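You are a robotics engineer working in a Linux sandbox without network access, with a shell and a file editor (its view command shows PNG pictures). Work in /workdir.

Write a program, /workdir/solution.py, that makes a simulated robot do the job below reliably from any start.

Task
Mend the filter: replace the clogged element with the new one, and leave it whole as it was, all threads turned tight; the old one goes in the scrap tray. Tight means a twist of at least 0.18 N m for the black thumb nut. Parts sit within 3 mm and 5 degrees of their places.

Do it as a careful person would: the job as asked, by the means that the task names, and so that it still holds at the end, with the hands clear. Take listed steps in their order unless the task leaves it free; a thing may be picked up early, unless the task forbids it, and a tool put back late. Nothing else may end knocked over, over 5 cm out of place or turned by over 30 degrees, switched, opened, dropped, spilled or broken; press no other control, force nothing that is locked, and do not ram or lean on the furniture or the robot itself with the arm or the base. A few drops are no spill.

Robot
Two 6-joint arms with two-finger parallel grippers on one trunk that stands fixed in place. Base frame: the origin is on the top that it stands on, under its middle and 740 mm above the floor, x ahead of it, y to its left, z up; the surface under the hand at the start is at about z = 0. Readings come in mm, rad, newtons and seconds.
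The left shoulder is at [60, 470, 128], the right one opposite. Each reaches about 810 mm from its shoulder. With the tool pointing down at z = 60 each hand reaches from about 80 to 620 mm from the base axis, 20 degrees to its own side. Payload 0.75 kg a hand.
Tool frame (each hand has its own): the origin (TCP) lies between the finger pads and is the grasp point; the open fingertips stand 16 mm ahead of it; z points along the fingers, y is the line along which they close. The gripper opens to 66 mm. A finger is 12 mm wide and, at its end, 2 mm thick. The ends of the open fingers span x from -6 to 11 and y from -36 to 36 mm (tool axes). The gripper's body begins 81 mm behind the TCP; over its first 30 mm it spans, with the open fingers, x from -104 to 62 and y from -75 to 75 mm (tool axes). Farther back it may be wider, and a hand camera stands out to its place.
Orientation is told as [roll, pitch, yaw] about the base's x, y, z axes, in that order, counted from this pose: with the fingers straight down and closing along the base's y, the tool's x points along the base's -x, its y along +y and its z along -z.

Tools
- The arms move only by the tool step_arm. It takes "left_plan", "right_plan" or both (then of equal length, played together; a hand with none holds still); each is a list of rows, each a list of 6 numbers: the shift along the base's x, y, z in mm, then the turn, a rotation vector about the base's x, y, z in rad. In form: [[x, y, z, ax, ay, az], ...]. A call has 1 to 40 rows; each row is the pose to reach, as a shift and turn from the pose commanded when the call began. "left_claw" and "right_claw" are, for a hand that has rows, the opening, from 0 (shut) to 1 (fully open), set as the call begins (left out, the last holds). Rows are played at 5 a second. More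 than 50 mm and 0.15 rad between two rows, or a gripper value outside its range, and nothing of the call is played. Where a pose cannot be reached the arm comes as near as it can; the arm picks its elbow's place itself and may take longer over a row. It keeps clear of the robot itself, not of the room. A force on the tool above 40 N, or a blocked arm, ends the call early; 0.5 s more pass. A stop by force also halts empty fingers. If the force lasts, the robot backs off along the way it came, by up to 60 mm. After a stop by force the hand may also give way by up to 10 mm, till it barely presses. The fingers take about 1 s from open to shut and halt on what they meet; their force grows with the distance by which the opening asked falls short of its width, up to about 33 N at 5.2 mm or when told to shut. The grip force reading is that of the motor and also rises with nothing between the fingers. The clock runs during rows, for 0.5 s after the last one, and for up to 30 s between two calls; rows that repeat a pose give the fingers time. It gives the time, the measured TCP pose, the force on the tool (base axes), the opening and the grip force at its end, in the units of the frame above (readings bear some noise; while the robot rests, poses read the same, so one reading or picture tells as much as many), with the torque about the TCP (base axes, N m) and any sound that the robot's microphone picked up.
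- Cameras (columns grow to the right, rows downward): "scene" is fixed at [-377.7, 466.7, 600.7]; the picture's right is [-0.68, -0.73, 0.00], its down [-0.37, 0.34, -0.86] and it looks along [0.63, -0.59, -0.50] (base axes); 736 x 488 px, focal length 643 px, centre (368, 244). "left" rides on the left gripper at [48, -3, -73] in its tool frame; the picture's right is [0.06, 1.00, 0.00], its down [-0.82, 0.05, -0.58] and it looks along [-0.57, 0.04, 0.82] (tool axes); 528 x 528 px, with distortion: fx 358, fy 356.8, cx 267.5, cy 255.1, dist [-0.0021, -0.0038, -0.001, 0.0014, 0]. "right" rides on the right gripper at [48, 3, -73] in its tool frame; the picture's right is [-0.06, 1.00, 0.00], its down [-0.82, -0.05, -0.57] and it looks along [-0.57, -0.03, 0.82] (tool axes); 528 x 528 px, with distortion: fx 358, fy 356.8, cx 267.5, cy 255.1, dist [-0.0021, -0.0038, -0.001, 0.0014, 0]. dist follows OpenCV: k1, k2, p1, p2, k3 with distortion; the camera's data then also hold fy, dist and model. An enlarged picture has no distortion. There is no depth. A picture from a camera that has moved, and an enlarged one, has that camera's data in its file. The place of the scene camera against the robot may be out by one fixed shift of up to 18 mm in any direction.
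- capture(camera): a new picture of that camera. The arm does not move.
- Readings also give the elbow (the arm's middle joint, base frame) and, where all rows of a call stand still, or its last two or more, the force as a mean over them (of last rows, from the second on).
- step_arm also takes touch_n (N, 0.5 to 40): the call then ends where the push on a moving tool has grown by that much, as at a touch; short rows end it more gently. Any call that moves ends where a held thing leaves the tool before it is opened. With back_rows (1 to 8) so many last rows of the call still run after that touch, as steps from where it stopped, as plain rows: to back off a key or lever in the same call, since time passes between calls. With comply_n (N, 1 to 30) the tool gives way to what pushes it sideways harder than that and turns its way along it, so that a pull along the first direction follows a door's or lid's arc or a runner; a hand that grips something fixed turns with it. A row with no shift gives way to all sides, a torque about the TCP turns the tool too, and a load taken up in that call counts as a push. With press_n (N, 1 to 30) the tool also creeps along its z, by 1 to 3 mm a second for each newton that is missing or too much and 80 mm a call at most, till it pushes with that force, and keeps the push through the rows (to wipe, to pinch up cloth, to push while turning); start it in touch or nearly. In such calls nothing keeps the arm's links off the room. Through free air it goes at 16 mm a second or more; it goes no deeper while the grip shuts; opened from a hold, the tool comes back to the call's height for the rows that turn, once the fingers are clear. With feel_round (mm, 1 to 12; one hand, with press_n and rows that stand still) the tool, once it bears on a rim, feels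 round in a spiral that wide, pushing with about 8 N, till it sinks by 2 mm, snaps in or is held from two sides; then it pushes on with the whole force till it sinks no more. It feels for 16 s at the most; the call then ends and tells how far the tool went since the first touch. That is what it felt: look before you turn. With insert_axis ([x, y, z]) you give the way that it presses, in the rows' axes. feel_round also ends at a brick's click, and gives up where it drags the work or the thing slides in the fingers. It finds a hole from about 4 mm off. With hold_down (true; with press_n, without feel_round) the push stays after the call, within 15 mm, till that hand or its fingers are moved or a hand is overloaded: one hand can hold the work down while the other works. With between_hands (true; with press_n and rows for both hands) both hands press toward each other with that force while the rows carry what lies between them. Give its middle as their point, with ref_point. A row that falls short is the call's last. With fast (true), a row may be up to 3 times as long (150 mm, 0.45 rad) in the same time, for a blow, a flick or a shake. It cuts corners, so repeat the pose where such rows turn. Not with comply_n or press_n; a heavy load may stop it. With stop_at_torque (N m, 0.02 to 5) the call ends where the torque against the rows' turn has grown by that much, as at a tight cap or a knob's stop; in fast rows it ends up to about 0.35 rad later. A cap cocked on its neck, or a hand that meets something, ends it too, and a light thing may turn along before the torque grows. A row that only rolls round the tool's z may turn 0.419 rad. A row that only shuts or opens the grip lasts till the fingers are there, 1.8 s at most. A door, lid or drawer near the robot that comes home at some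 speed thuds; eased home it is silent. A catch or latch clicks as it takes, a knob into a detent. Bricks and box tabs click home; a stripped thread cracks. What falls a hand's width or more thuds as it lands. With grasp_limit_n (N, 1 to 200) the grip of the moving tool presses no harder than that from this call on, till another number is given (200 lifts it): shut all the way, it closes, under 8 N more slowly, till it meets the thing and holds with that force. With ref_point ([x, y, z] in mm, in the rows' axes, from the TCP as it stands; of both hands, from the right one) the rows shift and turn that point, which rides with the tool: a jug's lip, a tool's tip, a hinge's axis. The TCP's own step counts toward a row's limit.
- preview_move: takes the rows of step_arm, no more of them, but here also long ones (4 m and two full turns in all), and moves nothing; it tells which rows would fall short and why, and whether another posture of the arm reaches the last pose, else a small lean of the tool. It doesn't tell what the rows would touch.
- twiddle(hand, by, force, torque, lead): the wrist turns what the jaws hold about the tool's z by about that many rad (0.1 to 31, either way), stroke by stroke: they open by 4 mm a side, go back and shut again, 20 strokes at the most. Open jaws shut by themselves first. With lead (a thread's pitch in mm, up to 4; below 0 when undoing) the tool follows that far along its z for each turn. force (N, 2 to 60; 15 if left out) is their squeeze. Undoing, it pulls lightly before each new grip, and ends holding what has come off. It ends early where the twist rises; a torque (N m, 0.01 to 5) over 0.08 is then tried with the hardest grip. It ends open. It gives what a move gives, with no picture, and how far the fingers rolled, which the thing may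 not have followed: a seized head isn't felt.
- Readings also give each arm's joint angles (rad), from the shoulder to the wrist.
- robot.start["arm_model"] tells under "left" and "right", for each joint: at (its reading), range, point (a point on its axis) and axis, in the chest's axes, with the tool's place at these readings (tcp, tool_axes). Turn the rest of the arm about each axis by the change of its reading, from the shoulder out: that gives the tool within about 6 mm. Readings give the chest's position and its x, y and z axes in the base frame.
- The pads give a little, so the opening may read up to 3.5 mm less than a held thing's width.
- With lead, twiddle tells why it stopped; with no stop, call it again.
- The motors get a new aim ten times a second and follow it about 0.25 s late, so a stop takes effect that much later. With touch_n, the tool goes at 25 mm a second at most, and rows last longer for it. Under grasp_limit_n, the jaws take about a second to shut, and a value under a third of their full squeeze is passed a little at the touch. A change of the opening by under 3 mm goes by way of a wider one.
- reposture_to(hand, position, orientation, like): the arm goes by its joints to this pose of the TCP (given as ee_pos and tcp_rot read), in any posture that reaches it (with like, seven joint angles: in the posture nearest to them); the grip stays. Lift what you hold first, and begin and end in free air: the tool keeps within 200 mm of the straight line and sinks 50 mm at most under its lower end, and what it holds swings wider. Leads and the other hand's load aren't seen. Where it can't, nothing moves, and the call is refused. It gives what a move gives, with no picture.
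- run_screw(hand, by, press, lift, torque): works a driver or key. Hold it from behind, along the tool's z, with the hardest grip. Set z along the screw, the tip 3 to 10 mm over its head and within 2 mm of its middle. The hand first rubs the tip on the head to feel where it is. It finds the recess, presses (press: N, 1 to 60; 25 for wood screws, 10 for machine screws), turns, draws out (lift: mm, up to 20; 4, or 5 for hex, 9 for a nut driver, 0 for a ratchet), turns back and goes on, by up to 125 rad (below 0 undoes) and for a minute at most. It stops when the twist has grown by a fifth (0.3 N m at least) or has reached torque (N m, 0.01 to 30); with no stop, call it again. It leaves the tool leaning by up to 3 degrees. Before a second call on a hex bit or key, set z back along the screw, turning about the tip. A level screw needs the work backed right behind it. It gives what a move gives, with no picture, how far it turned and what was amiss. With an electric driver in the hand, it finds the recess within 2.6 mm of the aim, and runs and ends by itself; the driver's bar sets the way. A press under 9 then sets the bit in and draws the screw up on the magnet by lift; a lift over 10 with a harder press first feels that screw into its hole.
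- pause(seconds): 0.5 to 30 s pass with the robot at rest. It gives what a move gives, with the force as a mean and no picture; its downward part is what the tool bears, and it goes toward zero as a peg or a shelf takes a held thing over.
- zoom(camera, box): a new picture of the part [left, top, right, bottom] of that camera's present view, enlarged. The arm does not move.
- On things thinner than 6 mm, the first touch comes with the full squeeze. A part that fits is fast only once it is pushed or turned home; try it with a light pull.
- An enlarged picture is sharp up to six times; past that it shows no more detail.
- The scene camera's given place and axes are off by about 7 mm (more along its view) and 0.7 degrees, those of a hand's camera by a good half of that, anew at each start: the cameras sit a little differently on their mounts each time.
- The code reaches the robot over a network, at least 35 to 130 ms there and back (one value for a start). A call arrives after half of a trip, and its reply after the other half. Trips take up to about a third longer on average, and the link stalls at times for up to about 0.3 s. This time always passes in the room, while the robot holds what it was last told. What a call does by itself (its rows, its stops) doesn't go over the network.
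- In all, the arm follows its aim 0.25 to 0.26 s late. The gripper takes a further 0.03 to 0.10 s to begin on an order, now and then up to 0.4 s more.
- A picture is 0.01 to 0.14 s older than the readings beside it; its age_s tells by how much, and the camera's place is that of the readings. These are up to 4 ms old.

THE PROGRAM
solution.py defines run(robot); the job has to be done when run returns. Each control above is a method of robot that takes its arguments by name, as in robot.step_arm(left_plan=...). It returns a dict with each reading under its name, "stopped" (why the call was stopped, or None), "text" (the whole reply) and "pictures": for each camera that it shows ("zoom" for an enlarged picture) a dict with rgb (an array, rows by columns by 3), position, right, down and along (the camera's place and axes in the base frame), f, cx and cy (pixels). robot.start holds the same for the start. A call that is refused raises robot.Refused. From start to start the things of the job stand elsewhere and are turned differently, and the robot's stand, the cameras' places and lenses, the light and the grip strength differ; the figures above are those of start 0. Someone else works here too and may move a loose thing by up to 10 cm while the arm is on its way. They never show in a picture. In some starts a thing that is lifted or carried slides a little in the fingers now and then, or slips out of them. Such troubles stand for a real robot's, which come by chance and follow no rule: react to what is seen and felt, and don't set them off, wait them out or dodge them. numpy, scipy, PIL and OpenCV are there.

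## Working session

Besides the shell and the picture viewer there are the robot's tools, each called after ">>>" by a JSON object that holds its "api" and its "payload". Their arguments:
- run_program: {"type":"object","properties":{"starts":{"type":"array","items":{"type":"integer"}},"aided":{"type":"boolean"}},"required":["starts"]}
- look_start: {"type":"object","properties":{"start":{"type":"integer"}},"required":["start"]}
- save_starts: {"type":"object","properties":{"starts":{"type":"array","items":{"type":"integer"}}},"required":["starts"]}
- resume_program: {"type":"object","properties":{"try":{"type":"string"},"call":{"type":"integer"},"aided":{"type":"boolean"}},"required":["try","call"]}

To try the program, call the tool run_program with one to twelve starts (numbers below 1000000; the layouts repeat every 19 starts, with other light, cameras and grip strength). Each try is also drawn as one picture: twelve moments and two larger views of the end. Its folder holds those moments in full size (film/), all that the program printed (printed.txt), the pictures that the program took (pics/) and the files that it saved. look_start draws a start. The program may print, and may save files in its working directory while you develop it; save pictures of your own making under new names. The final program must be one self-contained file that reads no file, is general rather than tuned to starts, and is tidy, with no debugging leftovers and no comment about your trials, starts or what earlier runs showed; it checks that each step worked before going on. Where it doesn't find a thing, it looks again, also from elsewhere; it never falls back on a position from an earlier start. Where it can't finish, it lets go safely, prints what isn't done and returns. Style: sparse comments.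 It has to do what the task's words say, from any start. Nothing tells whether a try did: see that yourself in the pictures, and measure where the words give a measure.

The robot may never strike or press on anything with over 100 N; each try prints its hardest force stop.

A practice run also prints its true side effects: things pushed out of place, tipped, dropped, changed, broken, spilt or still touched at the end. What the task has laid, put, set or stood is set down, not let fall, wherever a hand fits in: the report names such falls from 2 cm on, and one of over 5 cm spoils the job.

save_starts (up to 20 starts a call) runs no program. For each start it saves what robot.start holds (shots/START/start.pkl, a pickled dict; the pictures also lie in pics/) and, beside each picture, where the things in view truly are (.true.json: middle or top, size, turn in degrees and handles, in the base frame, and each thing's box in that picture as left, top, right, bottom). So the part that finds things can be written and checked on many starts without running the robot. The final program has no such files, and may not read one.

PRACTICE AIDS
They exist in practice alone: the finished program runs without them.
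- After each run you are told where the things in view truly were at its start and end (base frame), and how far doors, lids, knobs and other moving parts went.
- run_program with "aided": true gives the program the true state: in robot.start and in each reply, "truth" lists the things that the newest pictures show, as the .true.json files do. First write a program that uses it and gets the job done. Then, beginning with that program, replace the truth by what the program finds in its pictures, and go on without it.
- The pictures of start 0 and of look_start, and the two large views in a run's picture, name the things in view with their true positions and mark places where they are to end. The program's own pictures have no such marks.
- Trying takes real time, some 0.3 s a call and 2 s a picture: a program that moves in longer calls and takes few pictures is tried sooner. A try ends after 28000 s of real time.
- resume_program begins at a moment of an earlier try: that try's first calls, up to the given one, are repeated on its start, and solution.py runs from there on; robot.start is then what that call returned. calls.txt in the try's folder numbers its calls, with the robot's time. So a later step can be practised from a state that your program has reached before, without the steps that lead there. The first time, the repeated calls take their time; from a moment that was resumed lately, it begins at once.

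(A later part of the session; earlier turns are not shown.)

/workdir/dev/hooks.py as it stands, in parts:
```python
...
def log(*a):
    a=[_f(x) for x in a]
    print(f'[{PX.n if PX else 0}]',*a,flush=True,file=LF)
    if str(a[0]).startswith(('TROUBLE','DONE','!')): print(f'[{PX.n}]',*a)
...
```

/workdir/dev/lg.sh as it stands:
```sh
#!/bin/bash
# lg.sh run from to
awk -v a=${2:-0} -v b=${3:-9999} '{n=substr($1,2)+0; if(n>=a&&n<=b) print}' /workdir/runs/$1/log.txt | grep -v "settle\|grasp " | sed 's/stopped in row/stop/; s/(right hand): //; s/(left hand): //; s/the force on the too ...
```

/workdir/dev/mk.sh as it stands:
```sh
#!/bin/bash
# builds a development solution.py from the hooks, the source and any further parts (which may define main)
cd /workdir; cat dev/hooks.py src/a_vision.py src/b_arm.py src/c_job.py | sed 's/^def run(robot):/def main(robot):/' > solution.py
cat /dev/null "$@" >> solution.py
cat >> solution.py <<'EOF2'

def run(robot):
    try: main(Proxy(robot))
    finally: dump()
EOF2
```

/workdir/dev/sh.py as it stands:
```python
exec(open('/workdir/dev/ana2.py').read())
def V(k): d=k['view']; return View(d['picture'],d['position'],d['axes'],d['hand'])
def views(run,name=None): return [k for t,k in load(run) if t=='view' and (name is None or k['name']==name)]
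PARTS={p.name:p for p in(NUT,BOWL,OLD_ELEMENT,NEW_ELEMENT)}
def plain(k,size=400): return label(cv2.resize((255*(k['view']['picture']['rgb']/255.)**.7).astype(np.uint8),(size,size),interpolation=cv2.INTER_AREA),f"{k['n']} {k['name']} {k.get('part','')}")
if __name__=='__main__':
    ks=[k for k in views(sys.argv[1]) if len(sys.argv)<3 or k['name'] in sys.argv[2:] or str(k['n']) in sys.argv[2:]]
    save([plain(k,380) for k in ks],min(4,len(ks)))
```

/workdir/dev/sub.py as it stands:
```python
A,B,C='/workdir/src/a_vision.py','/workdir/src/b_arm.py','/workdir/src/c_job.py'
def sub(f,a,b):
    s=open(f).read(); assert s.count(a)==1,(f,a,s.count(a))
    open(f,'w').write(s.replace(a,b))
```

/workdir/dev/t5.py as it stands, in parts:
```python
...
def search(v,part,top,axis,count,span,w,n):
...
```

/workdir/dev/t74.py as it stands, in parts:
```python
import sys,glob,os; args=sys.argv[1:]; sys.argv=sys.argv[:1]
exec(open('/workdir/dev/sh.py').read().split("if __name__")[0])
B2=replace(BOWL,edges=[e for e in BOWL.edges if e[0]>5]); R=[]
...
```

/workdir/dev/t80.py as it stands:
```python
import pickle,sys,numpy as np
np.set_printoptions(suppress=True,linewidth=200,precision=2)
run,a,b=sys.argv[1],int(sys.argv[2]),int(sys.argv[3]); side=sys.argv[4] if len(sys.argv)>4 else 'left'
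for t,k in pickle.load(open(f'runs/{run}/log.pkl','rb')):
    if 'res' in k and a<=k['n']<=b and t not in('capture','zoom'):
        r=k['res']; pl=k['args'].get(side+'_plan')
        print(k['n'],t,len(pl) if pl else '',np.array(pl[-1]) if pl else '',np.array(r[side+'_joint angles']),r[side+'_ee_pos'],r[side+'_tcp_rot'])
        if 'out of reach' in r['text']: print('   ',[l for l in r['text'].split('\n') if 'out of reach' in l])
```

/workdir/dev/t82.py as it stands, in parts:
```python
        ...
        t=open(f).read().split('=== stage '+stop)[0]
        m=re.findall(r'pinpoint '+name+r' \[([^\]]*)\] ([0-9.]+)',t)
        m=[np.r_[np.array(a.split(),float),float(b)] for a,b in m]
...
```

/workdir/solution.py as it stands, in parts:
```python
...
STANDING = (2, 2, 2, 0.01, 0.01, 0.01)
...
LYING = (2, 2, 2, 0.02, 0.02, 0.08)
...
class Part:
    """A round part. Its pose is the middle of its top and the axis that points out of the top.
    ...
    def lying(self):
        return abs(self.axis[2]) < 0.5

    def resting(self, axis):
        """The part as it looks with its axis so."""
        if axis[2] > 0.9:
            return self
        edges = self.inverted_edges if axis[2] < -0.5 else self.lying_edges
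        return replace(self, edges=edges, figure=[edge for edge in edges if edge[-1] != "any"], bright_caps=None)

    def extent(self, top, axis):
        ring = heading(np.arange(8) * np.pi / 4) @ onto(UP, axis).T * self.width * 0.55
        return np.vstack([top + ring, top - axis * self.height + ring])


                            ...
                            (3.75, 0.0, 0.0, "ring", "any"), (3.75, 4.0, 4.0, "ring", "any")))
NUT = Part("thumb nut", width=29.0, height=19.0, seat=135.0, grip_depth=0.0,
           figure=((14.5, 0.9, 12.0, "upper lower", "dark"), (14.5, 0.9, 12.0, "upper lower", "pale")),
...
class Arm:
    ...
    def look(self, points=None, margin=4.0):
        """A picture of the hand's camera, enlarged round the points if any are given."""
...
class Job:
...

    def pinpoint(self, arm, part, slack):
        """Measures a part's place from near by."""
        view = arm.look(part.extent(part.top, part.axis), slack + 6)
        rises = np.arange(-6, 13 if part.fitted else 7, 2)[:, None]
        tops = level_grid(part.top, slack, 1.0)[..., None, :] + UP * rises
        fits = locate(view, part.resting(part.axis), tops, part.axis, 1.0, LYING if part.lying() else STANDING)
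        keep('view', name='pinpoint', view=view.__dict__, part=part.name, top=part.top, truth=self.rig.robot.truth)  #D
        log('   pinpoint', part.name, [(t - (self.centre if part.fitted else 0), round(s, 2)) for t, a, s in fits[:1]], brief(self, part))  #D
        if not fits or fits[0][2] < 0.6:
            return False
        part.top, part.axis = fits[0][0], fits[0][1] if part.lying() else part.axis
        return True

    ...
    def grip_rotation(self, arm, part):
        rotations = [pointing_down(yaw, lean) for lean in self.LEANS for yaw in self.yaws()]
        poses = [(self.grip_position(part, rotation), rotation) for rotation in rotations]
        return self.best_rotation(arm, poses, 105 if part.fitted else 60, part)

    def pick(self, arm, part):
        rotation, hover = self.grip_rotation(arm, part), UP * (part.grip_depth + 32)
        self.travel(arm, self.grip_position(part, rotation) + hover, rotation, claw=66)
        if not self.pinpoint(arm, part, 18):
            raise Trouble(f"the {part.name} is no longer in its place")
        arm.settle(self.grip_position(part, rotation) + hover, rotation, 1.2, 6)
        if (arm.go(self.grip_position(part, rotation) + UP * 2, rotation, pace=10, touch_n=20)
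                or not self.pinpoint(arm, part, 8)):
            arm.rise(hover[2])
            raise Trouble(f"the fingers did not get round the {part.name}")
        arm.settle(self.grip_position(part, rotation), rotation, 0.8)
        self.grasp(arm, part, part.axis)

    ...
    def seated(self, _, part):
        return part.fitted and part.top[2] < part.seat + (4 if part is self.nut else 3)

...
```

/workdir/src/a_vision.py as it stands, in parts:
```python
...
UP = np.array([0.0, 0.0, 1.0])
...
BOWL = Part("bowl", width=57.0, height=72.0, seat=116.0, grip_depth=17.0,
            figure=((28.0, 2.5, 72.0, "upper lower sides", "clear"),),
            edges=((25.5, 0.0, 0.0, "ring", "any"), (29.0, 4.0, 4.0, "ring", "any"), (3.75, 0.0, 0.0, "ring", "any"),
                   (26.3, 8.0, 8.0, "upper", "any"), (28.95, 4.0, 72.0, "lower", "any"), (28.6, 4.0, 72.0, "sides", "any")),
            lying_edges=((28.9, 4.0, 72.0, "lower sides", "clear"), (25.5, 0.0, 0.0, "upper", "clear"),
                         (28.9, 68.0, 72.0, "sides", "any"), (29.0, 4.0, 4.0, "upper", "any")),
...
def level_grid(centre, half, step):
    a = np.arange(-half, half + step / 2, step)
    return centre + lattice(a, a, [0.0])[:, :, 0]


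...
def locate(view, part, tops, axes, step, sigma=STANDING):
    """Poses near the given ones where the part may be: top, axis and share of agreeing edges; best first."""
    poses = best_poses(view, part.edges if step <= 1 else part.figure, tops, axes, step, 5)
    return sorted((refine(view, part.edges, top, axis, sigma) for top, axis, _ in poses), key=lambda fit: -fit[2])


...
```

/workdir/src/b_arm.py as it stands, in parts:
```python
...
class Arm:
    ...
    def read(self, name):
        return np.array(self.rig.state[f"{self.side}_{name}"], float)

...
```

```bash
cd /workdir && cat > dev/t83.py <<'EOF'
import sys; sys.argv=sys.argv[:1]
exec(open('/workdir/dev/sh.py').read().split("if __name__")[0])
import glob,os,re
INSIDE=(19.85,9.5,9.5,"ring","any")
B2=replace(BOWL,edges=BOWL.edges+(INSIDE,))
B3=replace(BOWL,edges=BOWL.edges+(INSIDE,INSIDE))
runs=[os.path.basename(r) for r in sorted(glob.glob('runs/04[789]_start*')+glob.glob('runs/050_start*'))]
runs=[r for i,r in enumerate(runs) if i%3==0 or r.endswith(('56968','8524','14029','216'))]
out=[]
for r in runs:
    ks=[k for k in views(r,'pinpoint') if k['part']=='bowl' and k['top'][2]>100 and k['n']<135]
    c=ks[0]['top']
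    for i,k in enumerate(ks):
        v=V(k); tops=level_grid(k['top'],8,1.0)[...,None,:]+UP*np.arange(-6,13,2)[:,None]
        row=[]
        for b in(BOWL,B2,B3):
            t,a,s=locate(v,b,tops,UP,1.0)[0]; row+=[*(t-c),s]
        out.append(row)
        row=np.array(row)
        if abs(row[:3]-row[4:7]).max()>0.8 or row[3]<0.64 or r.endswith('56968'): print(r,k['n'],row[:4],row[4:8],row[8:],flush=True)
out=np.array(out); print(len(out)); 
for j in(0,4,8): print(out[:,j:j+3].std(0),abs(out[:,j:j+3]).max(0),np.percentile(out[:,j+3],[0,5,50]))
EOF
time python3 dev/t83.py
```

```text
047_start14029 98 [ 0.27 -0.02  0.28  0.63] [ 0.13 -0.01  0.51  0.66] [-0.31 -0.04  0.98  0.72]
049_start31645 104 [-0.19 -1.32 -1.41  0.68] [-0.42 -1.2  -0.41  0.69] [-0.47 -1.19 -0.32  0.72]
050_start48160 94 [-0.15 -0.1   0.33  0.67] [-0.97 -0.05  1.04  0.67] [-1.02 -0.06  1.14  0.7 ]
050_start56968 98 [ 0.29 -0.6  -0.45  0.78] [ 0.16 -0.57  0.07  0.84] [ 0.18 -0.6   0.02  0.87]
050_start56968 100 [-0.02 -0.4  -0.71  0.68] [-0.18 -0.43 -0.41  0.71] [-0.12 -0.44  0.04  0.81]
050_start56968 103 [-2.99  0.17  2.9   0.58] [ 1.14  0.43 -0.95  0.63] [-0.13  0.22 -0.35  0.79]
050_start56968 109 [ 0.51 -0.59 -1.13  0.85] [ 0.27 -0.6  -0.56  0.89] [ 0.2  -0.59 -0.39  0.91]
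050_start56968 111 [ 0.73  0.08 -2.1   0.59] [ 0.05 -0.04 -0.74  0.75] [-0.12 -0.07 -0.41  0.76]
050_start56968 117 [-0.17 -0.01 -0.44  0.83] [-0.23  0.03 -0.14  0.88] [-0.33  0.1  -0.25  0.87]
050_start56968 119 [ 2.96 -1.13 -2.44  0.58] [-0.71  0.48 -0.31  0.81] [-0.78  0.51 -0.16  0.83]
050_start56968 125 [ 0.68 -0.82 -0.56  0.85] [ 0.57 -0.88 -0.23  0.89] [ 0.56 -0.85 -0.24  0.91]
050_start56968 127 [ 0.86 -0.47 -0.25  0.84] [ 0.81 -0.46 -0.2   0.88] [ 0.75 -0.5  -0.06  0.89]
050_start56968 130 [ 4.45  2.13 -4.83  0.73] [ 0.53 -0.18 -1.35  0.68] [ 0.96 -0.11 -0.75  0.8 ]
61
[0.93 0.73 0.9 ] [4.45 2.23 4.83] [0.58 0.63 0.75]
[0.57 0.66 0.43] [2.23 2.22 1.35] [0.63 0.67 0.76]
[0.58 0.66 0.42] [2.21 2.2  1.14] [0.69 0.71 0.77]
real	1m40.559s
user	1m37.360s
sys	0m3.153s
```

```bash
cd /workdir && cat > /tmp/e4.py <<'EOF'
exec(open('/workdir/dev/sub.py').read())
sub(A, '''NUT = Part("thumb nut"''', '''CAP_IN_BOWL = ((19.85, 9.5, 9.5, "ring", "any"),) * 2
NUT = Part("thumb nut"''')
sub(C, '''    def pinpoint(self, arm, part, slack):
        """Measures a part's place from near by."""
        view = arm.look(part.extent(part.top, part.axis), slack + 6)
''', '''    def pinpoint(self, arm, part, slack, more_edges=()):
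        """Measures a part's place from near by."""
        view, shape = arm.look(part.extent(part.top, part.axis), slack + 6), part.resting(part.axis)
''')
sub(C, '''        fits = locate(view, part.resting(part.axis), tops, part.axis, 1.0, LYING if part.lying() else STANDING)
''', '''        shape = replace(shape, edges=shape.edges + more_edges)
        fits = locate(view, shape, tops, part.axis, 1.0, LYING if part.lying() else STANDING)
''')
sub(C, '''        rotation, hover = self.grip_rotation(arm, part), UP * (part.grip_depth + 32)
''', '''        rotation, hover = self.grip_rotation(arm, part), UP * (part.grip_depth + 32)
        inside = CAP_IN_BOWL if part is self.bowl and self.seated(arm, part) else ()
''')
sub(C, '''        if not self.pinpoint(arm, part, 18):
''', '''        if not self.pinpoint(arm, part, 18, inside):
''')
sub(C, '''                or not self.pinpoint(arm, part, 8)):
''', '''                or not self.pinpoint(arm, part, 8, inside)):
''')
EOF
python3 /tmp/e4.py && dev/mk.sh && python3 -m py_compile solution.py
```

```text
(no output)
```

>>> {"api": "run_program", "payload": {"starts": [56968,58069,59170,60271,61372,62473,63574,64675,65776,66877,67978,69079]}}

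```text
start 56968: the program ran to its end; ended at 664 s after 366 calls; force stops 0; side effects: none; picture: runs/051_start56968/film.png
truly, at the start (base frame, mm): element middle [70.0, -129.0, 28.0], turned -120.0 degrees; clear filter bowl middle [105.0, -10.0, 80.0], turned -90.0 degrees; black thumb nut middle [105.0, -10.0, 126.0], turned -90.0 degrees; clogged element middle [105.0, -10.0, 79.0], turned -90.0 degrees; scrap tray top [137.0, 131.0, 4.0], turned -107.0 degrees; filter leaflet middle [458.0, -15.0, 133.0], turned -98.0 degrees; scrap tray middle [137.0, 131.0, 18.0], turned -107.0 degrees
truly, at the end (base frame, mm): element middle [106.0, -11.0, 79.0], turned -60.0 degrees; clear filter bowl middle [105.0, -11.0, 80.0], turned -93.0 degrees; black thumb nut middle [-92.0, -275.0, 10.0], turned 68.0 degrees; clogged element middle [139.0, 132.0, 32.0], turned -120.0 degrees; scrap tray top [137.0, 131.0, 4.0], turned -107.0 degrees; small yellow-capped cup middle [311.0, 560.0, 79.0], turned 169.0 degrees; medium yellow-capped cup middle [283.0, 625.0, 84.0], turned 95.0 degrees; scrap tray middle [137.0, 131.0, 18.0], turned -107.0 degrees; filter leaflet middle [458.0, -15.0, 133.0], turned -98.0 degrees
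[198] ! trouble the bowl is no longer in its place
Looking again: the bowl is no longer in its place.
[272] ! trouble the grip missed the thumb nut
Looking again: the grip missed the thumb nut.
[287] ! trouble the grip missed the thumb nut
Looking again: the grip missed the thumb nut.
[303] ! trouble the grip missed the thumb nut
Looking again: the grip missed the thumb nut.
[317] ! trouble the grip missed the thumb nut
Looking again: the grip missed the thumb nut.
[330] ! trouble the grip missed the thumb nut
Looking again: the grip missed the thumb nut.
[345] ! trouble the grip missed the thumb nut
Looking again: the grip missed the thumb nut.
[359] ! trouble the grip missed the thumb nut
Looking again: the grip missed the thumb nut.
[366] TROUBLE turn the thumb nut tight
Not done: turn the thumb nut tight.

start 58069: the program ran to its end; ended at 651 s after 349 calls; force stops 0; side effects: none; picture: runs/051_start58069/film.png
truly, at the start (base frame, mm): element middle [150.0, -251.0, 28.0], turned -115.0 degrees; clear filter bowl middle [155.0, -110.0, 80.0], turned -90.0 degrees; black thumb nut middle [155.0, -110.0, 126.0], turned -90.0 degrees; clogged element middle [155.0, -110.0, 79.0], turned -90.0 degrees; scrap tray top [295.0, 54.0, 4.0], turned -119.0 degrees; medium yellow-capped cup middle [333.0, 525.0, 84.0], turned 95.0 degrees; small yellow-capped cup middle [361.0, 460.0, 79.0], turned 169.0 degrees; large blue-capped cup middle [357.0, 590.0, 88.0], turned -50.0 degrees; large yellow-capped cup middle [329.0, 660.0, 88.0], turned -53.0 degrees; filter leaflet middle [469.0, -272.0, 133.0], turned -89.0 degrees; medium yellow-capped cup middle [359.0, 725.0, 84.0], turned 58.0 degrees
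truly, at the end (base frame, mm): element middle [156.0, -110.0, 79.0], turned -116.0 degrees; clear filter bowl middle [155.0, -110.0, 80.0], turned -91.0 degrees; black thumb nut middle [155.0, -110.0, 125.0], turned 105.0 degrees; clogged element middle [293.0, 49.0, 32.0], turned -61.0 degrees; scrap tray top [297.0, 51.0, 4.0], turned -119.0 degrees; small yellow-capped cup middle [361.0, 460.0, 79.0], turned 169.0 degrees; filter leaflet middle [469.0, -272.0, 133.0], turned -89.0 degrees; scrap tray middle [297.0, 51.0, 18.0], turned -119.0 degrees
[155] ! searching new element 
[204] ! trouble the bowl slipped out of the fingers
Looking again: the bowl slipped out of the fingers.
[214] !  make out bowl [170.8 -146.2 11.2] [-0.5 -10.0 0.6] 0.30 0.16 
[218] !  make out bowl [283.7 -310.5 28.8] [0.0 -0.1 -10.0] 0.56 0.52 
[221] ! trouble the bowl no longer lies as it did
Looking again: the bowl no longer lies as it did.
[229] !  make out bowl [163.3 -149.0 29.7] [-0.4 -10.0 -0.2] 0.41 0.23 
[232] !  make out bowl [283.3 -310.2 31.1] [0.0 0.1 10.0] 0.63 0.52 
The filter is mended.

start 59170: the program ran to its end; ended at 591 s after 310 calls; force stops 0; side effects: none; picture: runs/051_start59170/film.png
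truly, at the start (base frame, mm): element middle [78.0, -103.0, 28.0], turned 148.0 degrees; clear filter bowl middle [155.0, -10.0, 80.0], turned -90.0 degrees; black thumb nut middle [155.0, -10.0, 126.0], turned -90.0 degrees; clogged element middle [155.0, -10.0, 79.0], turned -90.0 degrees; scrap tray top [223.0, 170.0, 4.0], turned -81.0 degrees; filter leaflet middle [374.0, -148.0, 133.0], turned -91.0 degrees; scrap tray middle [223.0, 170.0, 18.0], turned -81.0 degrees
truly, at the end (base frame, mm): element middle [155.0, -11.0, 79.0], turned -76.0 degrees; clear filter bowl middle [155.0, -11.0, 80.0], turned -102.0 degrees; black thumb nut middle [155.0, -10.0, 125.0], turned 87.0 degrees; clogged element middle [226.0, 169.0, 32.0], turned -90.0 degrees; scrap tray top [223.0, 169.0, 4.0], turned -81.0 degrees; filter leaflet middle [374.0, -148.0, 133.0], turned -91.0 degrees; scrap tray middle [223.0, 169.0, 18.0], turned -81.0 degrees
The filter is mended.

start 60271: the program ran to its end; ended at 572 s after 305 calls; force stops 0; side effects: none; picture: runs/051_start60271/film.png
truly, at the start (base frame, mm): element middle [267.0, -247.0, 28.0], turned 132.0 degrees; clear filter bowl middle [255.0, -110.0, 80.0], turned -90.0 degrees; black thumb nut middle [255.0, -110.0, 126.0], turned -90.0 degrees; clogged element middle [255.0, -110.0, 79.0], turned -90.0 degrees; scrap tray top [173.0, 78.0, 4.0], turned -73.0 degrees; medium yellow-capped cup middle [433.0, 525.0, 84.0], turned 95.0 degrees; small yellow-capped cup middle [461.0, 460.0, 79.0], turned 169.0 degrees; large blue-capped cup middle [457.0, 590.0, 88.0], turned -50.0 degrees; large yellow-capped cup middle [429.0, 660.0, 88.0], turned -53.0 degrees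; filter leaflet middle [542.0, -168.0, 133.0], turned -83.0 degrees; medium yellow-capped cup middle [459.0, 725.0, 84.0], turned 58.0 degrees
truly, at the end (base frame, mm): element middle [256.0, -109.0, 79.0], turned 131.0 degrees; clear filter bowl middle [255.0, -111.0, 80.0], turned -90.0 degrees; black thumb nut middle [255.0, -110.0, 125.0], turned 123.0 degrees; clogged element middle [174.0, 75.0, 32.0], turned -1.0 degrees; scrap tray top [173.0, 76.0, 4.0], turned -73.0 degrees; small yellow-capped cup middle [461.0, 460.0, 79.0], turned 169.0 degrees; medium yellow-capped cup middle [433.0, 525.0, 84.0], turned 95.0 degrees; large blue-capped cup middle [457.0, 590.0, 88.0], turned -50.0 degrees; filter leaflet middle [542.0, -168.0, 133.0], turned -83.0 degrees; scrap tray middle [173.0, 76.0, 18.0], turned -73.0 degrees
The filter is mended.

start 61372: the program ran to its end; ended at 573 s after 297 calls; force stops 0; side effects: none; picture: runs/051_start61372/film.png
truly, at the start (base frame, mm): element middle [302.0, 32.0, 28.0], turned 51.0 degrees; clear filter bowl middle [255.0, -60.0, 80.0], turned -90.0 degrees; black thumb nut middle [255.0, -60.0, 126.0], turned -90.0 degrees; clogged element middle [255.0, -60.0, 79.0], turned -90.0 degrees; scrap tray top [254.0, 190.0, 4.0], turned -75.0 degrees; scrap tray middle [254.0, 190.0, 18.0], turned -75.0 degrees; filter leaflet middle [565.0, -43.0, 133.0], turned -71.0 degrees
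truly, at the end (base frame, mm): element middle [255.0, -60.0, 79.0], turned -9.0 degrees; clear filter bowl middle [255.0, -60.0, 80.0], turned -90.0 degrees; black thumb nut middle [255.0, -60.0, 125.0], turned 96.0 degrees; clogged element middle [248.0, 183.0, 32.0], turned -76.0 degrees; scrap tray top [255.0, 189.0, 4.0], turned -75.0 degrees; scrap tray middle [255.0, 189.0, 18.0], turned -75.0 degrees
[186] ! trouble the bowl is no longer in its place
Looking again: the bowl is no longer in its place.
The filter is mended.

start 62473: the program ran to its end; ended at 693 s after 363 calls; force stops 0; side effects: none; picture: runs/051_start62473/film.png
truly, at the start (base frame, mm): element middle [192.0, -146.0, 28.0], turned -69.0 degrees; clear filter bowl middle [155.0, -10.0, 80.0], turned -90.0 degrees; black thumb nut middle [155.0, -10.0, 126.0], turned -90.0 degrees; clogged element middle [155.0, -10.0, 79.0], turned -90.0 degrees; scrap tray top [84.0, 151.0, 4.0], turned -99.0 degrees; filter leaflet middle [410.0, -22.0, 133.0], turned -85.0 degrees; scrap tray middle [84.0, 151.0, 18.0], turned -99.0 degrees
truly, at the end (base frame, mm): element middle [155.0, -11.0, 79.0], turned -69.0 degrees; clear filter bowl middle [155.0, -10.0, 80.0], turned 3.0 degrees; black thumb nut middle [155.0, -10.0, 125.0], turned 106.0 degrees; clogged element middle [88.0, 150.0, 32.0], turned -67.0 degrees; scrap tray top [84.0, 149.0, 4.0], turned -99.0 degrees; small yellow-capped cup middle [361.0, 560.0, 79.0], turned 169.0 degrees; scrap tray middle [84.0, 149.0, 18.0], turned -99.0 degrees; filter leaflet middle [410.0, -22.0, 133.0], turned -85.0 degrees
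[199] ! trouble the bowl slipped out of the fingers
Looking again: the bowl slipped out of the fingers.
[209] !  make out bowl [237.9 -323.4 29.9] [-0.9 -10.0 -0.1] 0.76 0.50 
[232] !  make out bowl [247.5 -235.4 30.2] [-10.0 -0.3 -0.0] 0.81 0.37 
[259] !  make out bowl [246.1 -235.6 35.8] [0.1 -0.1 10.0] 0.62 0.55 
The filter is mended.

start 63574: the program ran to its end; ended at 568 s after 304 calls; force stops 0; side effects: none; picture: runs/051_start63574/film.png
truly, at the start (base frame, mm): element middle [258.0, -204.0, 28.0], turned 82.0 degrees; clear filter bowl middle [205.0, -10.0, 80.0], turned -90.0 degrees; black thumb nut middle [205.0, -10.0, 126.0], turned -90.0 degrees; clogged element middle [205.0, -10.0, 79.0], turned -90.0 degrees; scrap tray top [161.0, 153.0, 4.0], turned -62.0 degrees; filter leaflet middle [457.0, -102.0, 133.0], turned -79.0 degrees; scrap tray middle [161.0, 153.0, 18.0], turned -62.0 degrees
truly, at the end (base frame, mm): element middle [205.0, -10.0, 79.0], turned 83.0 degrees; clear filter bowl middle [205.0, -10.0, 80.0], turned -90.0 degrees; black thumb nut middle [205.0, -10.0, 125.0], turned -169.0 degrees; clogged element middle [167.0, 154.0, 32.0], turned -75.0 degrees; scrap tray top [161.0, 153.0, 4.0], turned -62.0 degrees; scrap tray middle [161.0, 153.0, 18.0], turned -62.0 degrees; filter leaflet middle [457.0, -102.0, 133.0], turned -79.0 degrees
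The filter is mended.

start 64675: the program ran to its end; ended at 546 s after 304 calls; force stops 0; side effects: none; picture: runs/051_start64675/film.png
truly, at the start (base frame, mm): element middle [266.0, -139.0, 28.0], turned -18.0 degrees; clear filter bowl middle [205.0, -10.0, 80.0], turned -90.0 degrees; black thumb nut middle [205.0, -10.0, 126.0], turned -90.0 degrees; clogged element middle [205.0, -10.0, 79.0], turned -90.0 degrees; scrap tray top [90.0, 162.0, 4.0], turned -58.0 degrees; filter leaflet middle [530.0, 28.0, 133.0], turned -100.0 degrees; scrap tray middle [90.0, 162.0, 18.0], turned -58.0 degrees
truly, at the end (base frame, mm): element middle [205.0, -9.0, 79.0], turned -18.0 degrees; clear filter bowl middle [205.0, -10.0, 80.0], turned -90.0 degrees; black thumb nut middle [205.0, -10.0, 125.0], turned 68.0 degrees; clogged element middle [91.0, 159.0, 32.0], turned -105.0 degrees; scrap tray top [90.0, 161.0, 4.0], turned -58.0 degrees; scrap tray middle [90.0, 161.0, 18.0], turned -58.0 degrees
The filter is mended.

start 65776: the program ran to its end; ended at 568 s after 299 calls; force stops 0; side effects: none; picture: runs/051_start65776/film.png
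truly, at the start (base frame, mm): element middle [169.0, -256.0, 28.0], turned 32.0 degrees; clear filter bowl middle [205.0, -10.0, 80.0], turned -90.0 degrees; black thumb nut middle [205.0, -10.0, 126.0], turned -90.0 degrees; clogged element middle [205.0, -10.0, 79.0], turned -90.0 degrees; scrap tray top [103.0, 213.0, 4.0], turned -87.0 degrees; filter leaflet middle [492.0, 58.0, 133.0], turned -97.0 degrees; scrap tray middle [103.0, 213.0, 18.0], turned -87.0 degrees
truly, at the end (base frame, mm): element middle [205.0, -11.0, 79.0], turned 32.0 degrees; clear filter bowl middle [205.0, -11.0, 80.0], turned -78.0 degrees; black thumb nut middle [205.0, -10.0, 125.0], turned 84.0 degrees; clogged element middle [111.0, 210.0, 32.0], turned -90.0 degrees; scrap tray top [103.0, 212.0, 4.0], turned -87.0 degrees; scrap tray middle [103.0, 212.0, 18.0], turned -87.0 degrees; filter leaflet middle [492.0, 58.0, 133.0], turned -97.0 degrees
[107] ! trouble the bowl slipped out of the fingers
Looking again: the bowl slipped out of the fingers.
[116] !  make out bowl [109.5 -163.7 28.9] [0.0 0.0 -10.0] 0.50 0.50 
[120] ! trouble the bowl no longer lies as it did
Looking again: the bowl no longer lies as it did.
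[129] !  make out bowl [109.1 -164.6 31.7] [-0.0 0.0 10.0] 0.60 0.51 
The filter is mended.

start 66877: the program ran to its end; ended at 579 s after 300 calls; force stops 0; side effects: none; picture: runs/051_start66877/film.png
truly, at the start (base frame, mm): element middle [316.0, -290.0, 28.0], turned -47.0 degrees; clear filter bowl middle [255.0, -10.0, 80.0], turned -90.0 degrees; black thumb nut middle [255.0, -10.0, 126.0], turned -90.0 degrees; clogged element middle [255.0, -10.0, 79.0], turned -90.0 degrees; scrap tray top [274.0, 223.0, 4.0], turned -121.0 degrees; scrap tray middle [274.0, 223.0, 18.0], turned -121.0 degrees; filter leaflet middle [505.0, 67.0, 133.0], turned -88.0 degrees
truly, at the end (base frame, mm): element middle [255.0, -10.0, 79.0], turned -46.0 degrees; clear filter bowl middle [255.0, -10.0, 80.0], turned -89.0 degrees; black thumb nut middle [255.0, -10.0, 125.0], turned -179.0 degrees; clogged element middle [273.0, 225.0, 32.0], turned -75.0 degrees; scrap tray top [274.0, 222.0, 4.0], turned -121.0 degrees; scrap tray middle [274.0, 222.0, 18.0], turned -121.0 degrees; small yellow-capped cup middle [461.0, 560.0, 79.0], turned 169.0 degrees; medium yellow-capped cup middle [433.0, 625.0, 84.0], turned 95.0 degrees; filter leaflet middle [505.0, 67.0, 133.0], turned -88.0 degrees; large blue-capped cup middle [457.0, 690.0, 88.0], turned -50.0 degrees
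[199] ! trouble the bowl is no longer in its place
Looking again: the bowl is no longer in its place.
The filter is mended.

start 67978: the program ran to its end; ended at 570 s after 308 calls; force stops 0; side effects: none; picture: runs/051_start67978/film.png
truly, at the start (base frame, mm): element middle [163.0, -119.0, 28.0], turned -72.0 degrees; clear filter bowl middle [255.0, -60.0, 80.0], turned -90.0 degrees; black thumb nut middle [255.0, -60.0, 126.0], turned -90.0 degrees; clogged element middle [255.0, -60.0, 79.0], turned -90.0 degrees; scrap tray top [230.0, 159.0, 4.0], turned -78.0 degrees; scrap tray middle [230.0, 159.0, 18.0], turned -78.0 degrees; filter leaflet middle [551.0, -98.0, 133.0], turned -72.0 degrees
truly, at the end (base frame, mm): element middle [255.0, -59.0, 79.0], turned 61.0 degrees; clear filter bowl middle [255.0, -60.0, 80.0], turned -90.0 degrees; black thumb nut middle [255.0, -60.0, 125.0], turned 36.0 degrees; clogged element middle [231.0, 155.0, 32.0], turned -75.0 degrees; scrap tray top [230.0, 159.0, 4.0], turned -78.0 degrees; scrap tray middle [230.0, 159.0, 18.0], turned -78.0 degrees; filter leaflet middle [551.0, -98.0, 133.0], turned -72.0 degrees
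The filter is mended.

start 69079: the program ran to its end; ended at 552 s after 303 calls; force stops 0; side effects: none; picture: runs/051_start69079/film.png
truly, at the start (base frame, mm): element middle [176.0, -206.0, 28.0], turned 66.0 degrees; clear filter bowl middle [155.0, -10.0, 80.0], turned -90.0 degrees; black thumb nut middle [155.0, -10.0, 126.0], turned -90.0 degrees; clogged element middle [155.0, -10.0, 79.0], turned -90.0 degrees; scrap tray top [100.0, 205.0, 4.0], turned -106.0 degrees; filter leaflet middle [448.0, -87.0, 133.0], turned -71.0 degrees; scrap tray middle [100.0, 205.0, 18.0], turned -106.0 degrees
truly, at the end (base frame, mm): element middle [155.0, -11.0, 79.0], turned 61.0 degrees; clear filter bowl middle [155.0, -10.0, 80.0], turned -90.0 degrees; black thumb nut middle [155.0, -10.0, 125.0], turned 140.0 degrees; clogged element middle [100.0, 201.0, 32.0], turned -105.0 degrees; scrap tray top [100.0, 204.0, 4.0], turned -106.0 degrees; small yellow-capped cup middle [361.0, 560.0, 79.0], turned 169.0 degrees; scrap tray middle [100.0, 204.0, 18.0], turned -106.0 degrees; filter leaflet middle [448.0, -87.0, 133.0], turned -71.0 degrees
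The filter is mended.
```

```bash
cd /workdir; dev/lg.sh 051_start56968 86 96 | grep -v spot;  dev/lg.sh 051_start56968 192 320 | grep -v spot | cut -c1-150; grep "grasp" runs/051_start56968/log.txt | tail -9
```

```text
[86] rotation [-27.6 0.3] 0.00
[91] load thumb nut [1.9 -0.0 -1.5] [-0.7 -0.1] 0.81 
[93] >> step_arm {'touch_n': 8} -> stop 11 touch
[94] down [0.1 -0.2 0.4] 
[192] filter 4 [0.4 1.3 0.2] [0.2 -0.0 0.1] 0.04
[193] pinpoint new element [1.1 -0.9 107.2] 0.87 
[193] === stage fit the new element
[195] spy bowl [244.2 -196.1 75.8] 0.85 0.82 0.00 
[195] rotation [2.4 -0.0] 0.00
[198] pinpoint bowl [261.1 -178.5 78.3] 0.13 
[198] ! trouble the bowl is no longer in its place
[203] spy bowl [250.5 -110.8 77.4] 0.77 0.71 0.00 
[203] rotation [2.4 -0.0] 0.00
[206] pinpoint bowl [254.7 -111.4 72.6] 0.86 
[210] pinpoint bowl [254.9 -111.2 71.8] 0.83 
[217] load bowl [2.9 -0.2 -18.2] [-0.4 -0.4] 0.75 
[218] filter 3 [-0.4 -1.9 -0.1] [-0.2 0.1 -0.2] 0.51
[228] aimed [0.6 -0.3 129.8] tilt [0.4 -0.8] q5 1.44 F [-1.6 -6.1 -2.0] 0.18 -0.10 -0.01 56.2 t 390.80
[229] >> step_arm {'touch_n': 12} -> stop 11 touch
[230] pushed 0.7 [3.0 1.6 98.5] tilt [0.3 -0.1] q5 1.45 F [-0.5 -4.5 -4.3] 0.30 -0.05 -0.01 56.2 t 394.40
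[232] rotation [2.4 -11.5] 0.00
[234] filter 4 [0.7 1.8 0.1] [0.3 -0.1 0.2] 0.06
[235] pinpoint bowl [0.4 -1.0 115.5] 0.85 
[235] === stage fit the bowl
[237] spy thumb nut [188.7 -110.1 18.7] 0.81 0.70 0.00 
[237] rotation [-27.6 -0.0] 0.00
[240] pinpoint thumb nut [190.2 -110.1 19.6] 0.83 
[242] pinpoint thumb nut [190.5 -109.6 19.0] 0.88 
[250] load thumb nut [0.5 -0.1 -0.2] [-0.7 -0.1] 0.83 
[251] filter 4 [-0.5 -1.2 -0.4] [-0.2 0.1 -0.2] 0.03
[259] aimed [0.2 -0.1 127.8] tilt [-0.5 -0.7] q5 -2.61 F [-0.2 -2.9 -2.1] 0.20 0.05 -0.04 28.9 t 435.10
[260] >> step_arm {'touch_n': 10} -> stop 5 touch
[261] touched 124.1 [-0.6 -3.8 143.0] tilt [-0.5 -1.3] q5 -2.61 F [-0.3 -5.2 -2.8] 0.20 0.02 0.00 28.9 t 437.30
[263] turned [-0.1 -4.4 143.1] tilt [-0.5 -1.1] q5 2.59 F [0.0 0.4 -0.1] -0.14 0.02 -0.02 28.9 t 441.60
[264] pulled [-0.3 -4.8 145.8] tilt [-0.5 -1.4] q5 2.60 F [-0.2 -1.2 -3.7] 0.21 -0.02 -0.02 28.9 t 442.80
[272] >> step_arm {'right_claw': 0.0} -> None heard: thud
[272] ! trouble the grip missed the thumb nut
[275] rotation [2.4 -11.5] 0.00
[279] filter 4 [0.7 1.0 0.1] [0.2 -0.1 0.2] 0.06
[280] pinpoint thumb nut [-6.0 -1.2 146.8] 0.63 
[287] ! trouble the grip missed the thumb nut
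[290] rotation [2.4 -11.5] 0.00
[294] filter 4 [0.2 0.1 0.1] [0.1 -0.0 0.0] 0.05
[295] pinpoint thumb nut [-6.1 -1.5 147.8] 0.67 
[303] ! trouble the grip missed the thumb nut
[306] rotation [2.4 -11.5] 0.00
[310] filter 4 [-0.1 -0.5 -0.0] [-0.0 0.0 -0.0] 0.04
[311] pinpoint thumb nut [-5.9 -1.3 147.3] 0.62 
[317] ! trouble the grip missed the thumb nut
[320] rotation [2.4 -11.5] 0.00
[213] grasp bowl 56.2
[246] grasp thumb nut 28.9
[272] grasp thumb nut 0.0
[287] grasp thumb nut 0.0
[303] grasp thumb nut 0.2
[317] grasp thumb nut 0.0
[330] grasp thumb nut 0.1
[345] grasp thumb nut 0.1
[359] grasp thumb nut 0.1
```

View /workdir/runs/051_start56968/film.png

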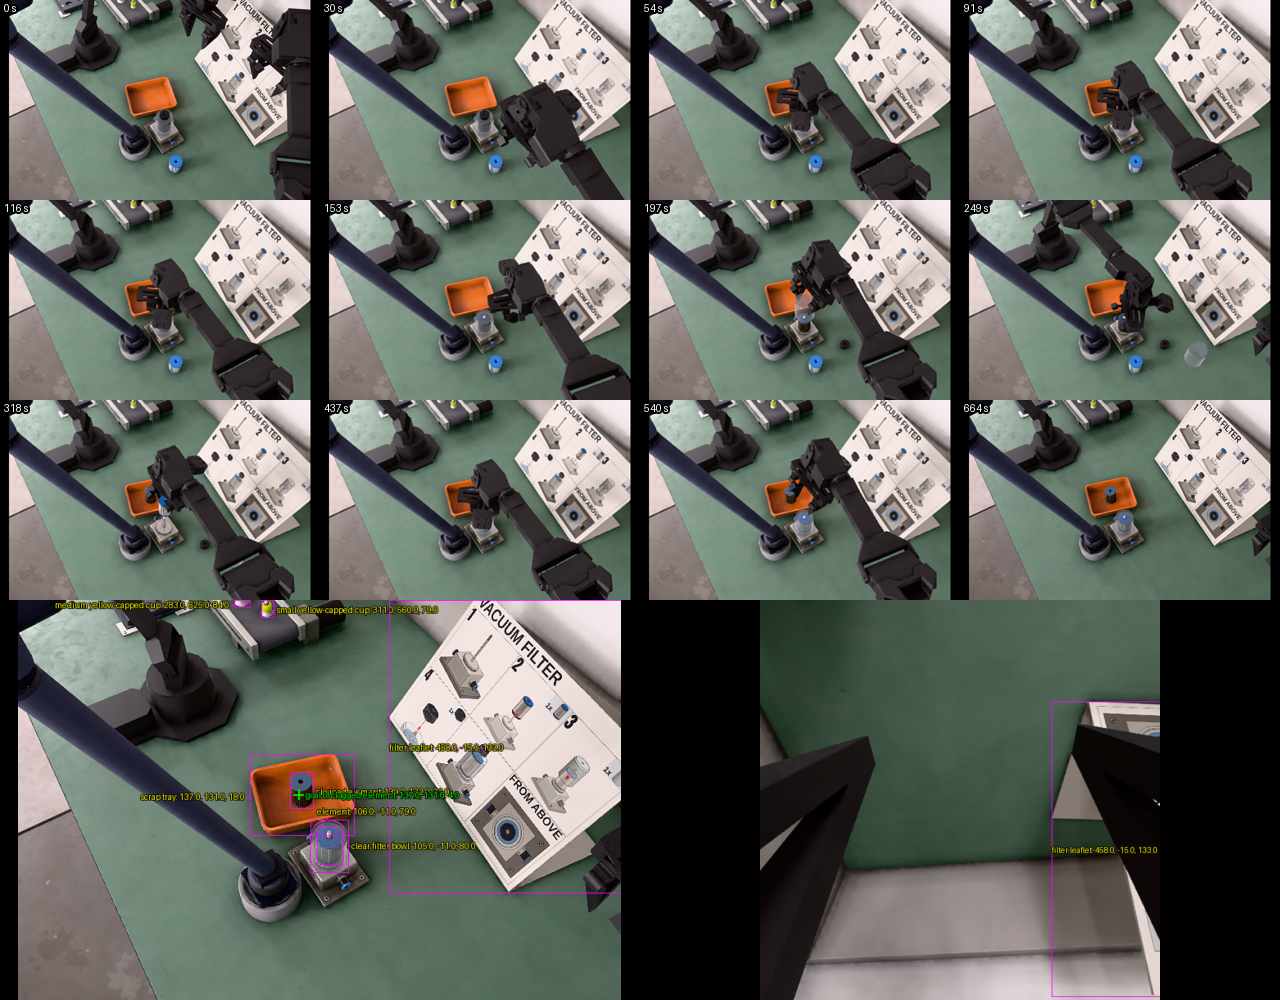

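```bash
cd /workdir && cat > dev/t84.py <<'EOF'
import glob,re,numpy as np
np.set_printoptions(suppress=True,linewidth=200,precision=1)
def vec(l): return np.array(re.search(r'\[([-0-9. ]+)\] tilt',l).group(1).split(),float)
def F(l): return np.array(re.search(r'F \[([-0-9. ]+)\]',l).group(1).split(),float)
S=[];U=[]
for f in sorted(glob.glob('runs/0[345][0-9]_start*/log.txt')):
    if int(f[5:8]) not in(37,)+tuple(range(46,70)): continue
    t=open(f).read(); L=t.split('=== stage fit the bowl')
    c=re.findall(r'filter at \[([^\]]*)\]',t)[-1]
    ls=t.split('=== stage take the thumb')[0].split('\n')
    pl=[i for i,l in enumerate(ls) if ' pulled ' in l]
    for i in pl: U.append((vec(ls[i])[2]-vec(ls[i-1])[2] if 'turned' in ls[i-1] else np.nan, F(ls[i])[2], i==pl[-1]))
    if len(L)<2: continue
    ls=[l for l in L[1].split('\n') if re.search(' (aimed|touched|turned|pulled) |thread missed',l)]
    for i,l in enumerate(ls):
        if ' pulled ' in l:
            j=max(k for k in range(i) if 'aimed' in ls[k]); tc=[x for x in ls[j:i] if 'touched' in x]
            missed=i+1<len(ls) and 'missed' in ls[i+1]
            S.append((f[5:-8],c,vec(ls[j]),vec(tc[-1]) if tc else vec(ls[j])*np.nan,vec(ls[i-1]),vec(l)[2]-vec(ls[i-1])[2],F(l)[2],missed))
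print(len(S))
for s in sorted(S,key=lambda s:-np.hypot(*s[3][:2]))[:14]: print(*[np.round(x,1) if isinstance(x,float) else x for x in s])
r=np.array([s[5] for s in S if not s[7]]); print('held rise',np.sort(r)[-12:],np.percentile(r,[0,50]))
r=np.array([s[5] for s in S if s[7]]); print('missed rise',np.sort(r))
print('held F',np.percentile([s[6] for s in S if not s[7]],[0,5,50,95,100]))
U=np.array(U); print('undo held',np.sort(U[U[:,2]==0,0])[-8:],'free',np.sort(U[U[:,2]==1,0])[:8])
EOF
python3 dev/t84.py; python3 dev/t80.py 051_start56968 251 264 right
```

```text
82
051_start56968 99.4 -3.3 0.0 [  0.2  -0.1 127.8] [ -0.6  -3.8 143. ] [ -0.1  -4.4 143.1] 2.7 -3.7 False
050_start56968 99.3 -3.1 0.0 [ -0.2  -0.2 127.2] [ -0.6  -3.2 142.4] [ -0.8  -2.4 142.3] 3.2 -5.2 True
049_start34948 153.2 -51.7 0.0 [ -0.1  -0.4 127.3] [ -0.3  -3.  141.8] [ -0.5   2.4 140.7] 0.1 -21.7 False
046_start213 152.7 -10.8 0.0 [  0.4   2.3 127.7] [  1.6   1.9 141.1] [ -0.5   2.1 140.3] 0.1 -22.1 False
051_start62473 157.2 -10.5 0.0 [ -0.1  -0.2 128.2] [  1.2   2.1 143.2] [ -0.5   2.  140.6] 0.1 -23.8 False
049_start37150 154.3 -120.8 0.0 [  0.9   1.1 127.4] [  1.8   1.5 141.1] [ -0.   2. 139.] 0.1 -18.3 False
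051_start63574 209.1 -12.7 -0.0 [ -0.1  -0.1 127.5] [  1.8   1.4 142.6] [  0.6   1.8 141.8] 0.1 -16.3 False
047_start18433 254.3 -113.7 -0.0 [  0.1   0.1 128. ] [  1.6   1.6 142.7] [ -0.3   2.2 141.4] 0.1 -16.7 False
048_start30544 254.2 -110.3 0.0 [  0.3  -0.  128.7] [  0.8   1.9 140.9] [ -1.1   2.1 139.6] 0.2 -15.1 False
051_start64675 207.1 -11.2 -0.0 [  0.7  -0.1 129.8] [  1.5   1.3 141.2] [  0.1   1.3 140. ] 0.0 -19.8 False
049_start41554 157.3 -11.0 -0.0 [  0.6   0.3 127.4] [  1.4   1.4 141.7] [ -0.7   2.2 140.1] 0.1 -22.6 False
048_start23938 207.1 -14.9 -0.0 [ -0.6  -2.  126.6] [ -0.5  -1.9 142.7] [ -0.3  -0.2 141.7] 0.2 -22.3 False
046_start7423 203.8 -53.7 0.0 [  0.1  -0.6 126.5] [ -0.2  -1.9 142.8] [  0.3  -0.1 140.8] 0.1 -14.4 False
037_start203 203.6 -53.2 0.0 [  0.1  -0.2 127.9] [  1.4   1.1 141.8] [  0.8   1.1 140. ] 0.1 -17.9 False
held rise [0.1 0.2 0.2 0.2 0.2 0.2 0.2 0.2 0.2 0.2 0.3 2.7] [-0.1  0.1]
missed rise [3.2]
held F [-24.4 -22.8 -17.5 -10.9  -3.7]
undo held [0.7 0.8 0.8 0.9 1.5 2.9 3.  3. ] free [2.4 3.  3.3 3.4 3.4 3.5 3.6 3.8]
252 step_arm 12 [-0.   -0.04 -0.   -0.    0.11 -2.24] [ 1.49  0.36  0.    1.27  0.01  1.48 -2.6 ] [98.4, -5.2, 168.5] [-0.017, 0.019, -2.197]
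253 step_arm 4 [  1.12  -2.83 -21.64  -0.02   0.01  -0.  ] [ 1.48  0.37  0.    1.32  0.01  1.43 -2.6 ] [98.2, -6.2, 152.0] [-0.019, 0.012, -2.197]
254 step_arm 2 [ 1.15 -2.33 -0.07 -0.01 -0.01 -0.  ] [ 1.48  0.37  0.    1.32  0.01  1.44 -2.61] [99.5, -7.3, 151.6] [-0.018, 0.007, -2.197]
255 step_arm 2 [-1.1   1.9   0.06  0.01  0.01 -0.  ] [ 1.48  0.37  0.    1.33  0.01  1.43 -2.61] [99.4, -7.8, 149.8] [-0.016, 0.005, -2.198]
256 step_arm 2 [-0.34  1.12  0.04  0.01  0.   -0.  ] [ 1.48  0.37  0.    1.33  0.01  1.43 -2.61] [99.3, -7.7, 149.2] [-0.016, 0.005, -2.198]
257 step_arm 2 [-0.31  0.65  0.03  0.    0.   -0.  ] [ 1.48  0.37  0.    1.33  0.02  1.42 -2.61] [98.7, -5.7, 149.2] [-0.025, 0.01, -2.197]
258 step_arm 2 [ 0.29 -1.39 -0.06 -0.01 -0.    0.  ] [ 1.48  0.37  0.    1.33  0.02  1.42 -2.61] [98.6, -6.2, 148.2] [-0.025, 0.009, -2.199]
259 step_arm 2 [ 0.33 -0.71 -0.03 -0.   -0.    0.  ] [ 1.48  0.37  0.    1.33  0.01  1.43 -2.61] [99.2, -7.1, 147.9] [-0.019, 0.007, -2.197]
260 step_arm 8 [ -0.27  -1.   -14.73  -0.     0.    -0.  ] [ 1.48  0.37  0.    1.35  0.01  1.42 -2.61] [98.6, -10.1, 144.1] [-0.016, 0.0, -2.197]
261 reposture_to   [ 1.48  0.37  0.    1.35  0.01  1.42 -2.61] [98.6, -10.4, 144.2] [-0.014, -0.002, -2.197]
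262 step_arm 1 [-0.06 -0.72 -2.95 -0.    0.   -0.  ] [ 1.48  0.37  0.    1.35  0.01  1.42 -2.61] [98.6, -10.4, 144.2] [-0.014, -0.002, -2.197]
263 step_arm 15 [ 0.01  0.02  0.    0.01 -0.03  1.07] [1.48 0.36 0.   1.35 0.01 1.42 2.59] [99.0, -11.0, 144.3] [-0.007, 0.012, -1.116]
264 step_arm 3 [ 0.02  0.28 14.44  0.02 -0.    0.  ] [1.48 0.36 0.   1.34 0.01 1.43 2.6 ] [98.8, -11.4, 147.0] [-0.009, 0.009, -1.12]
```

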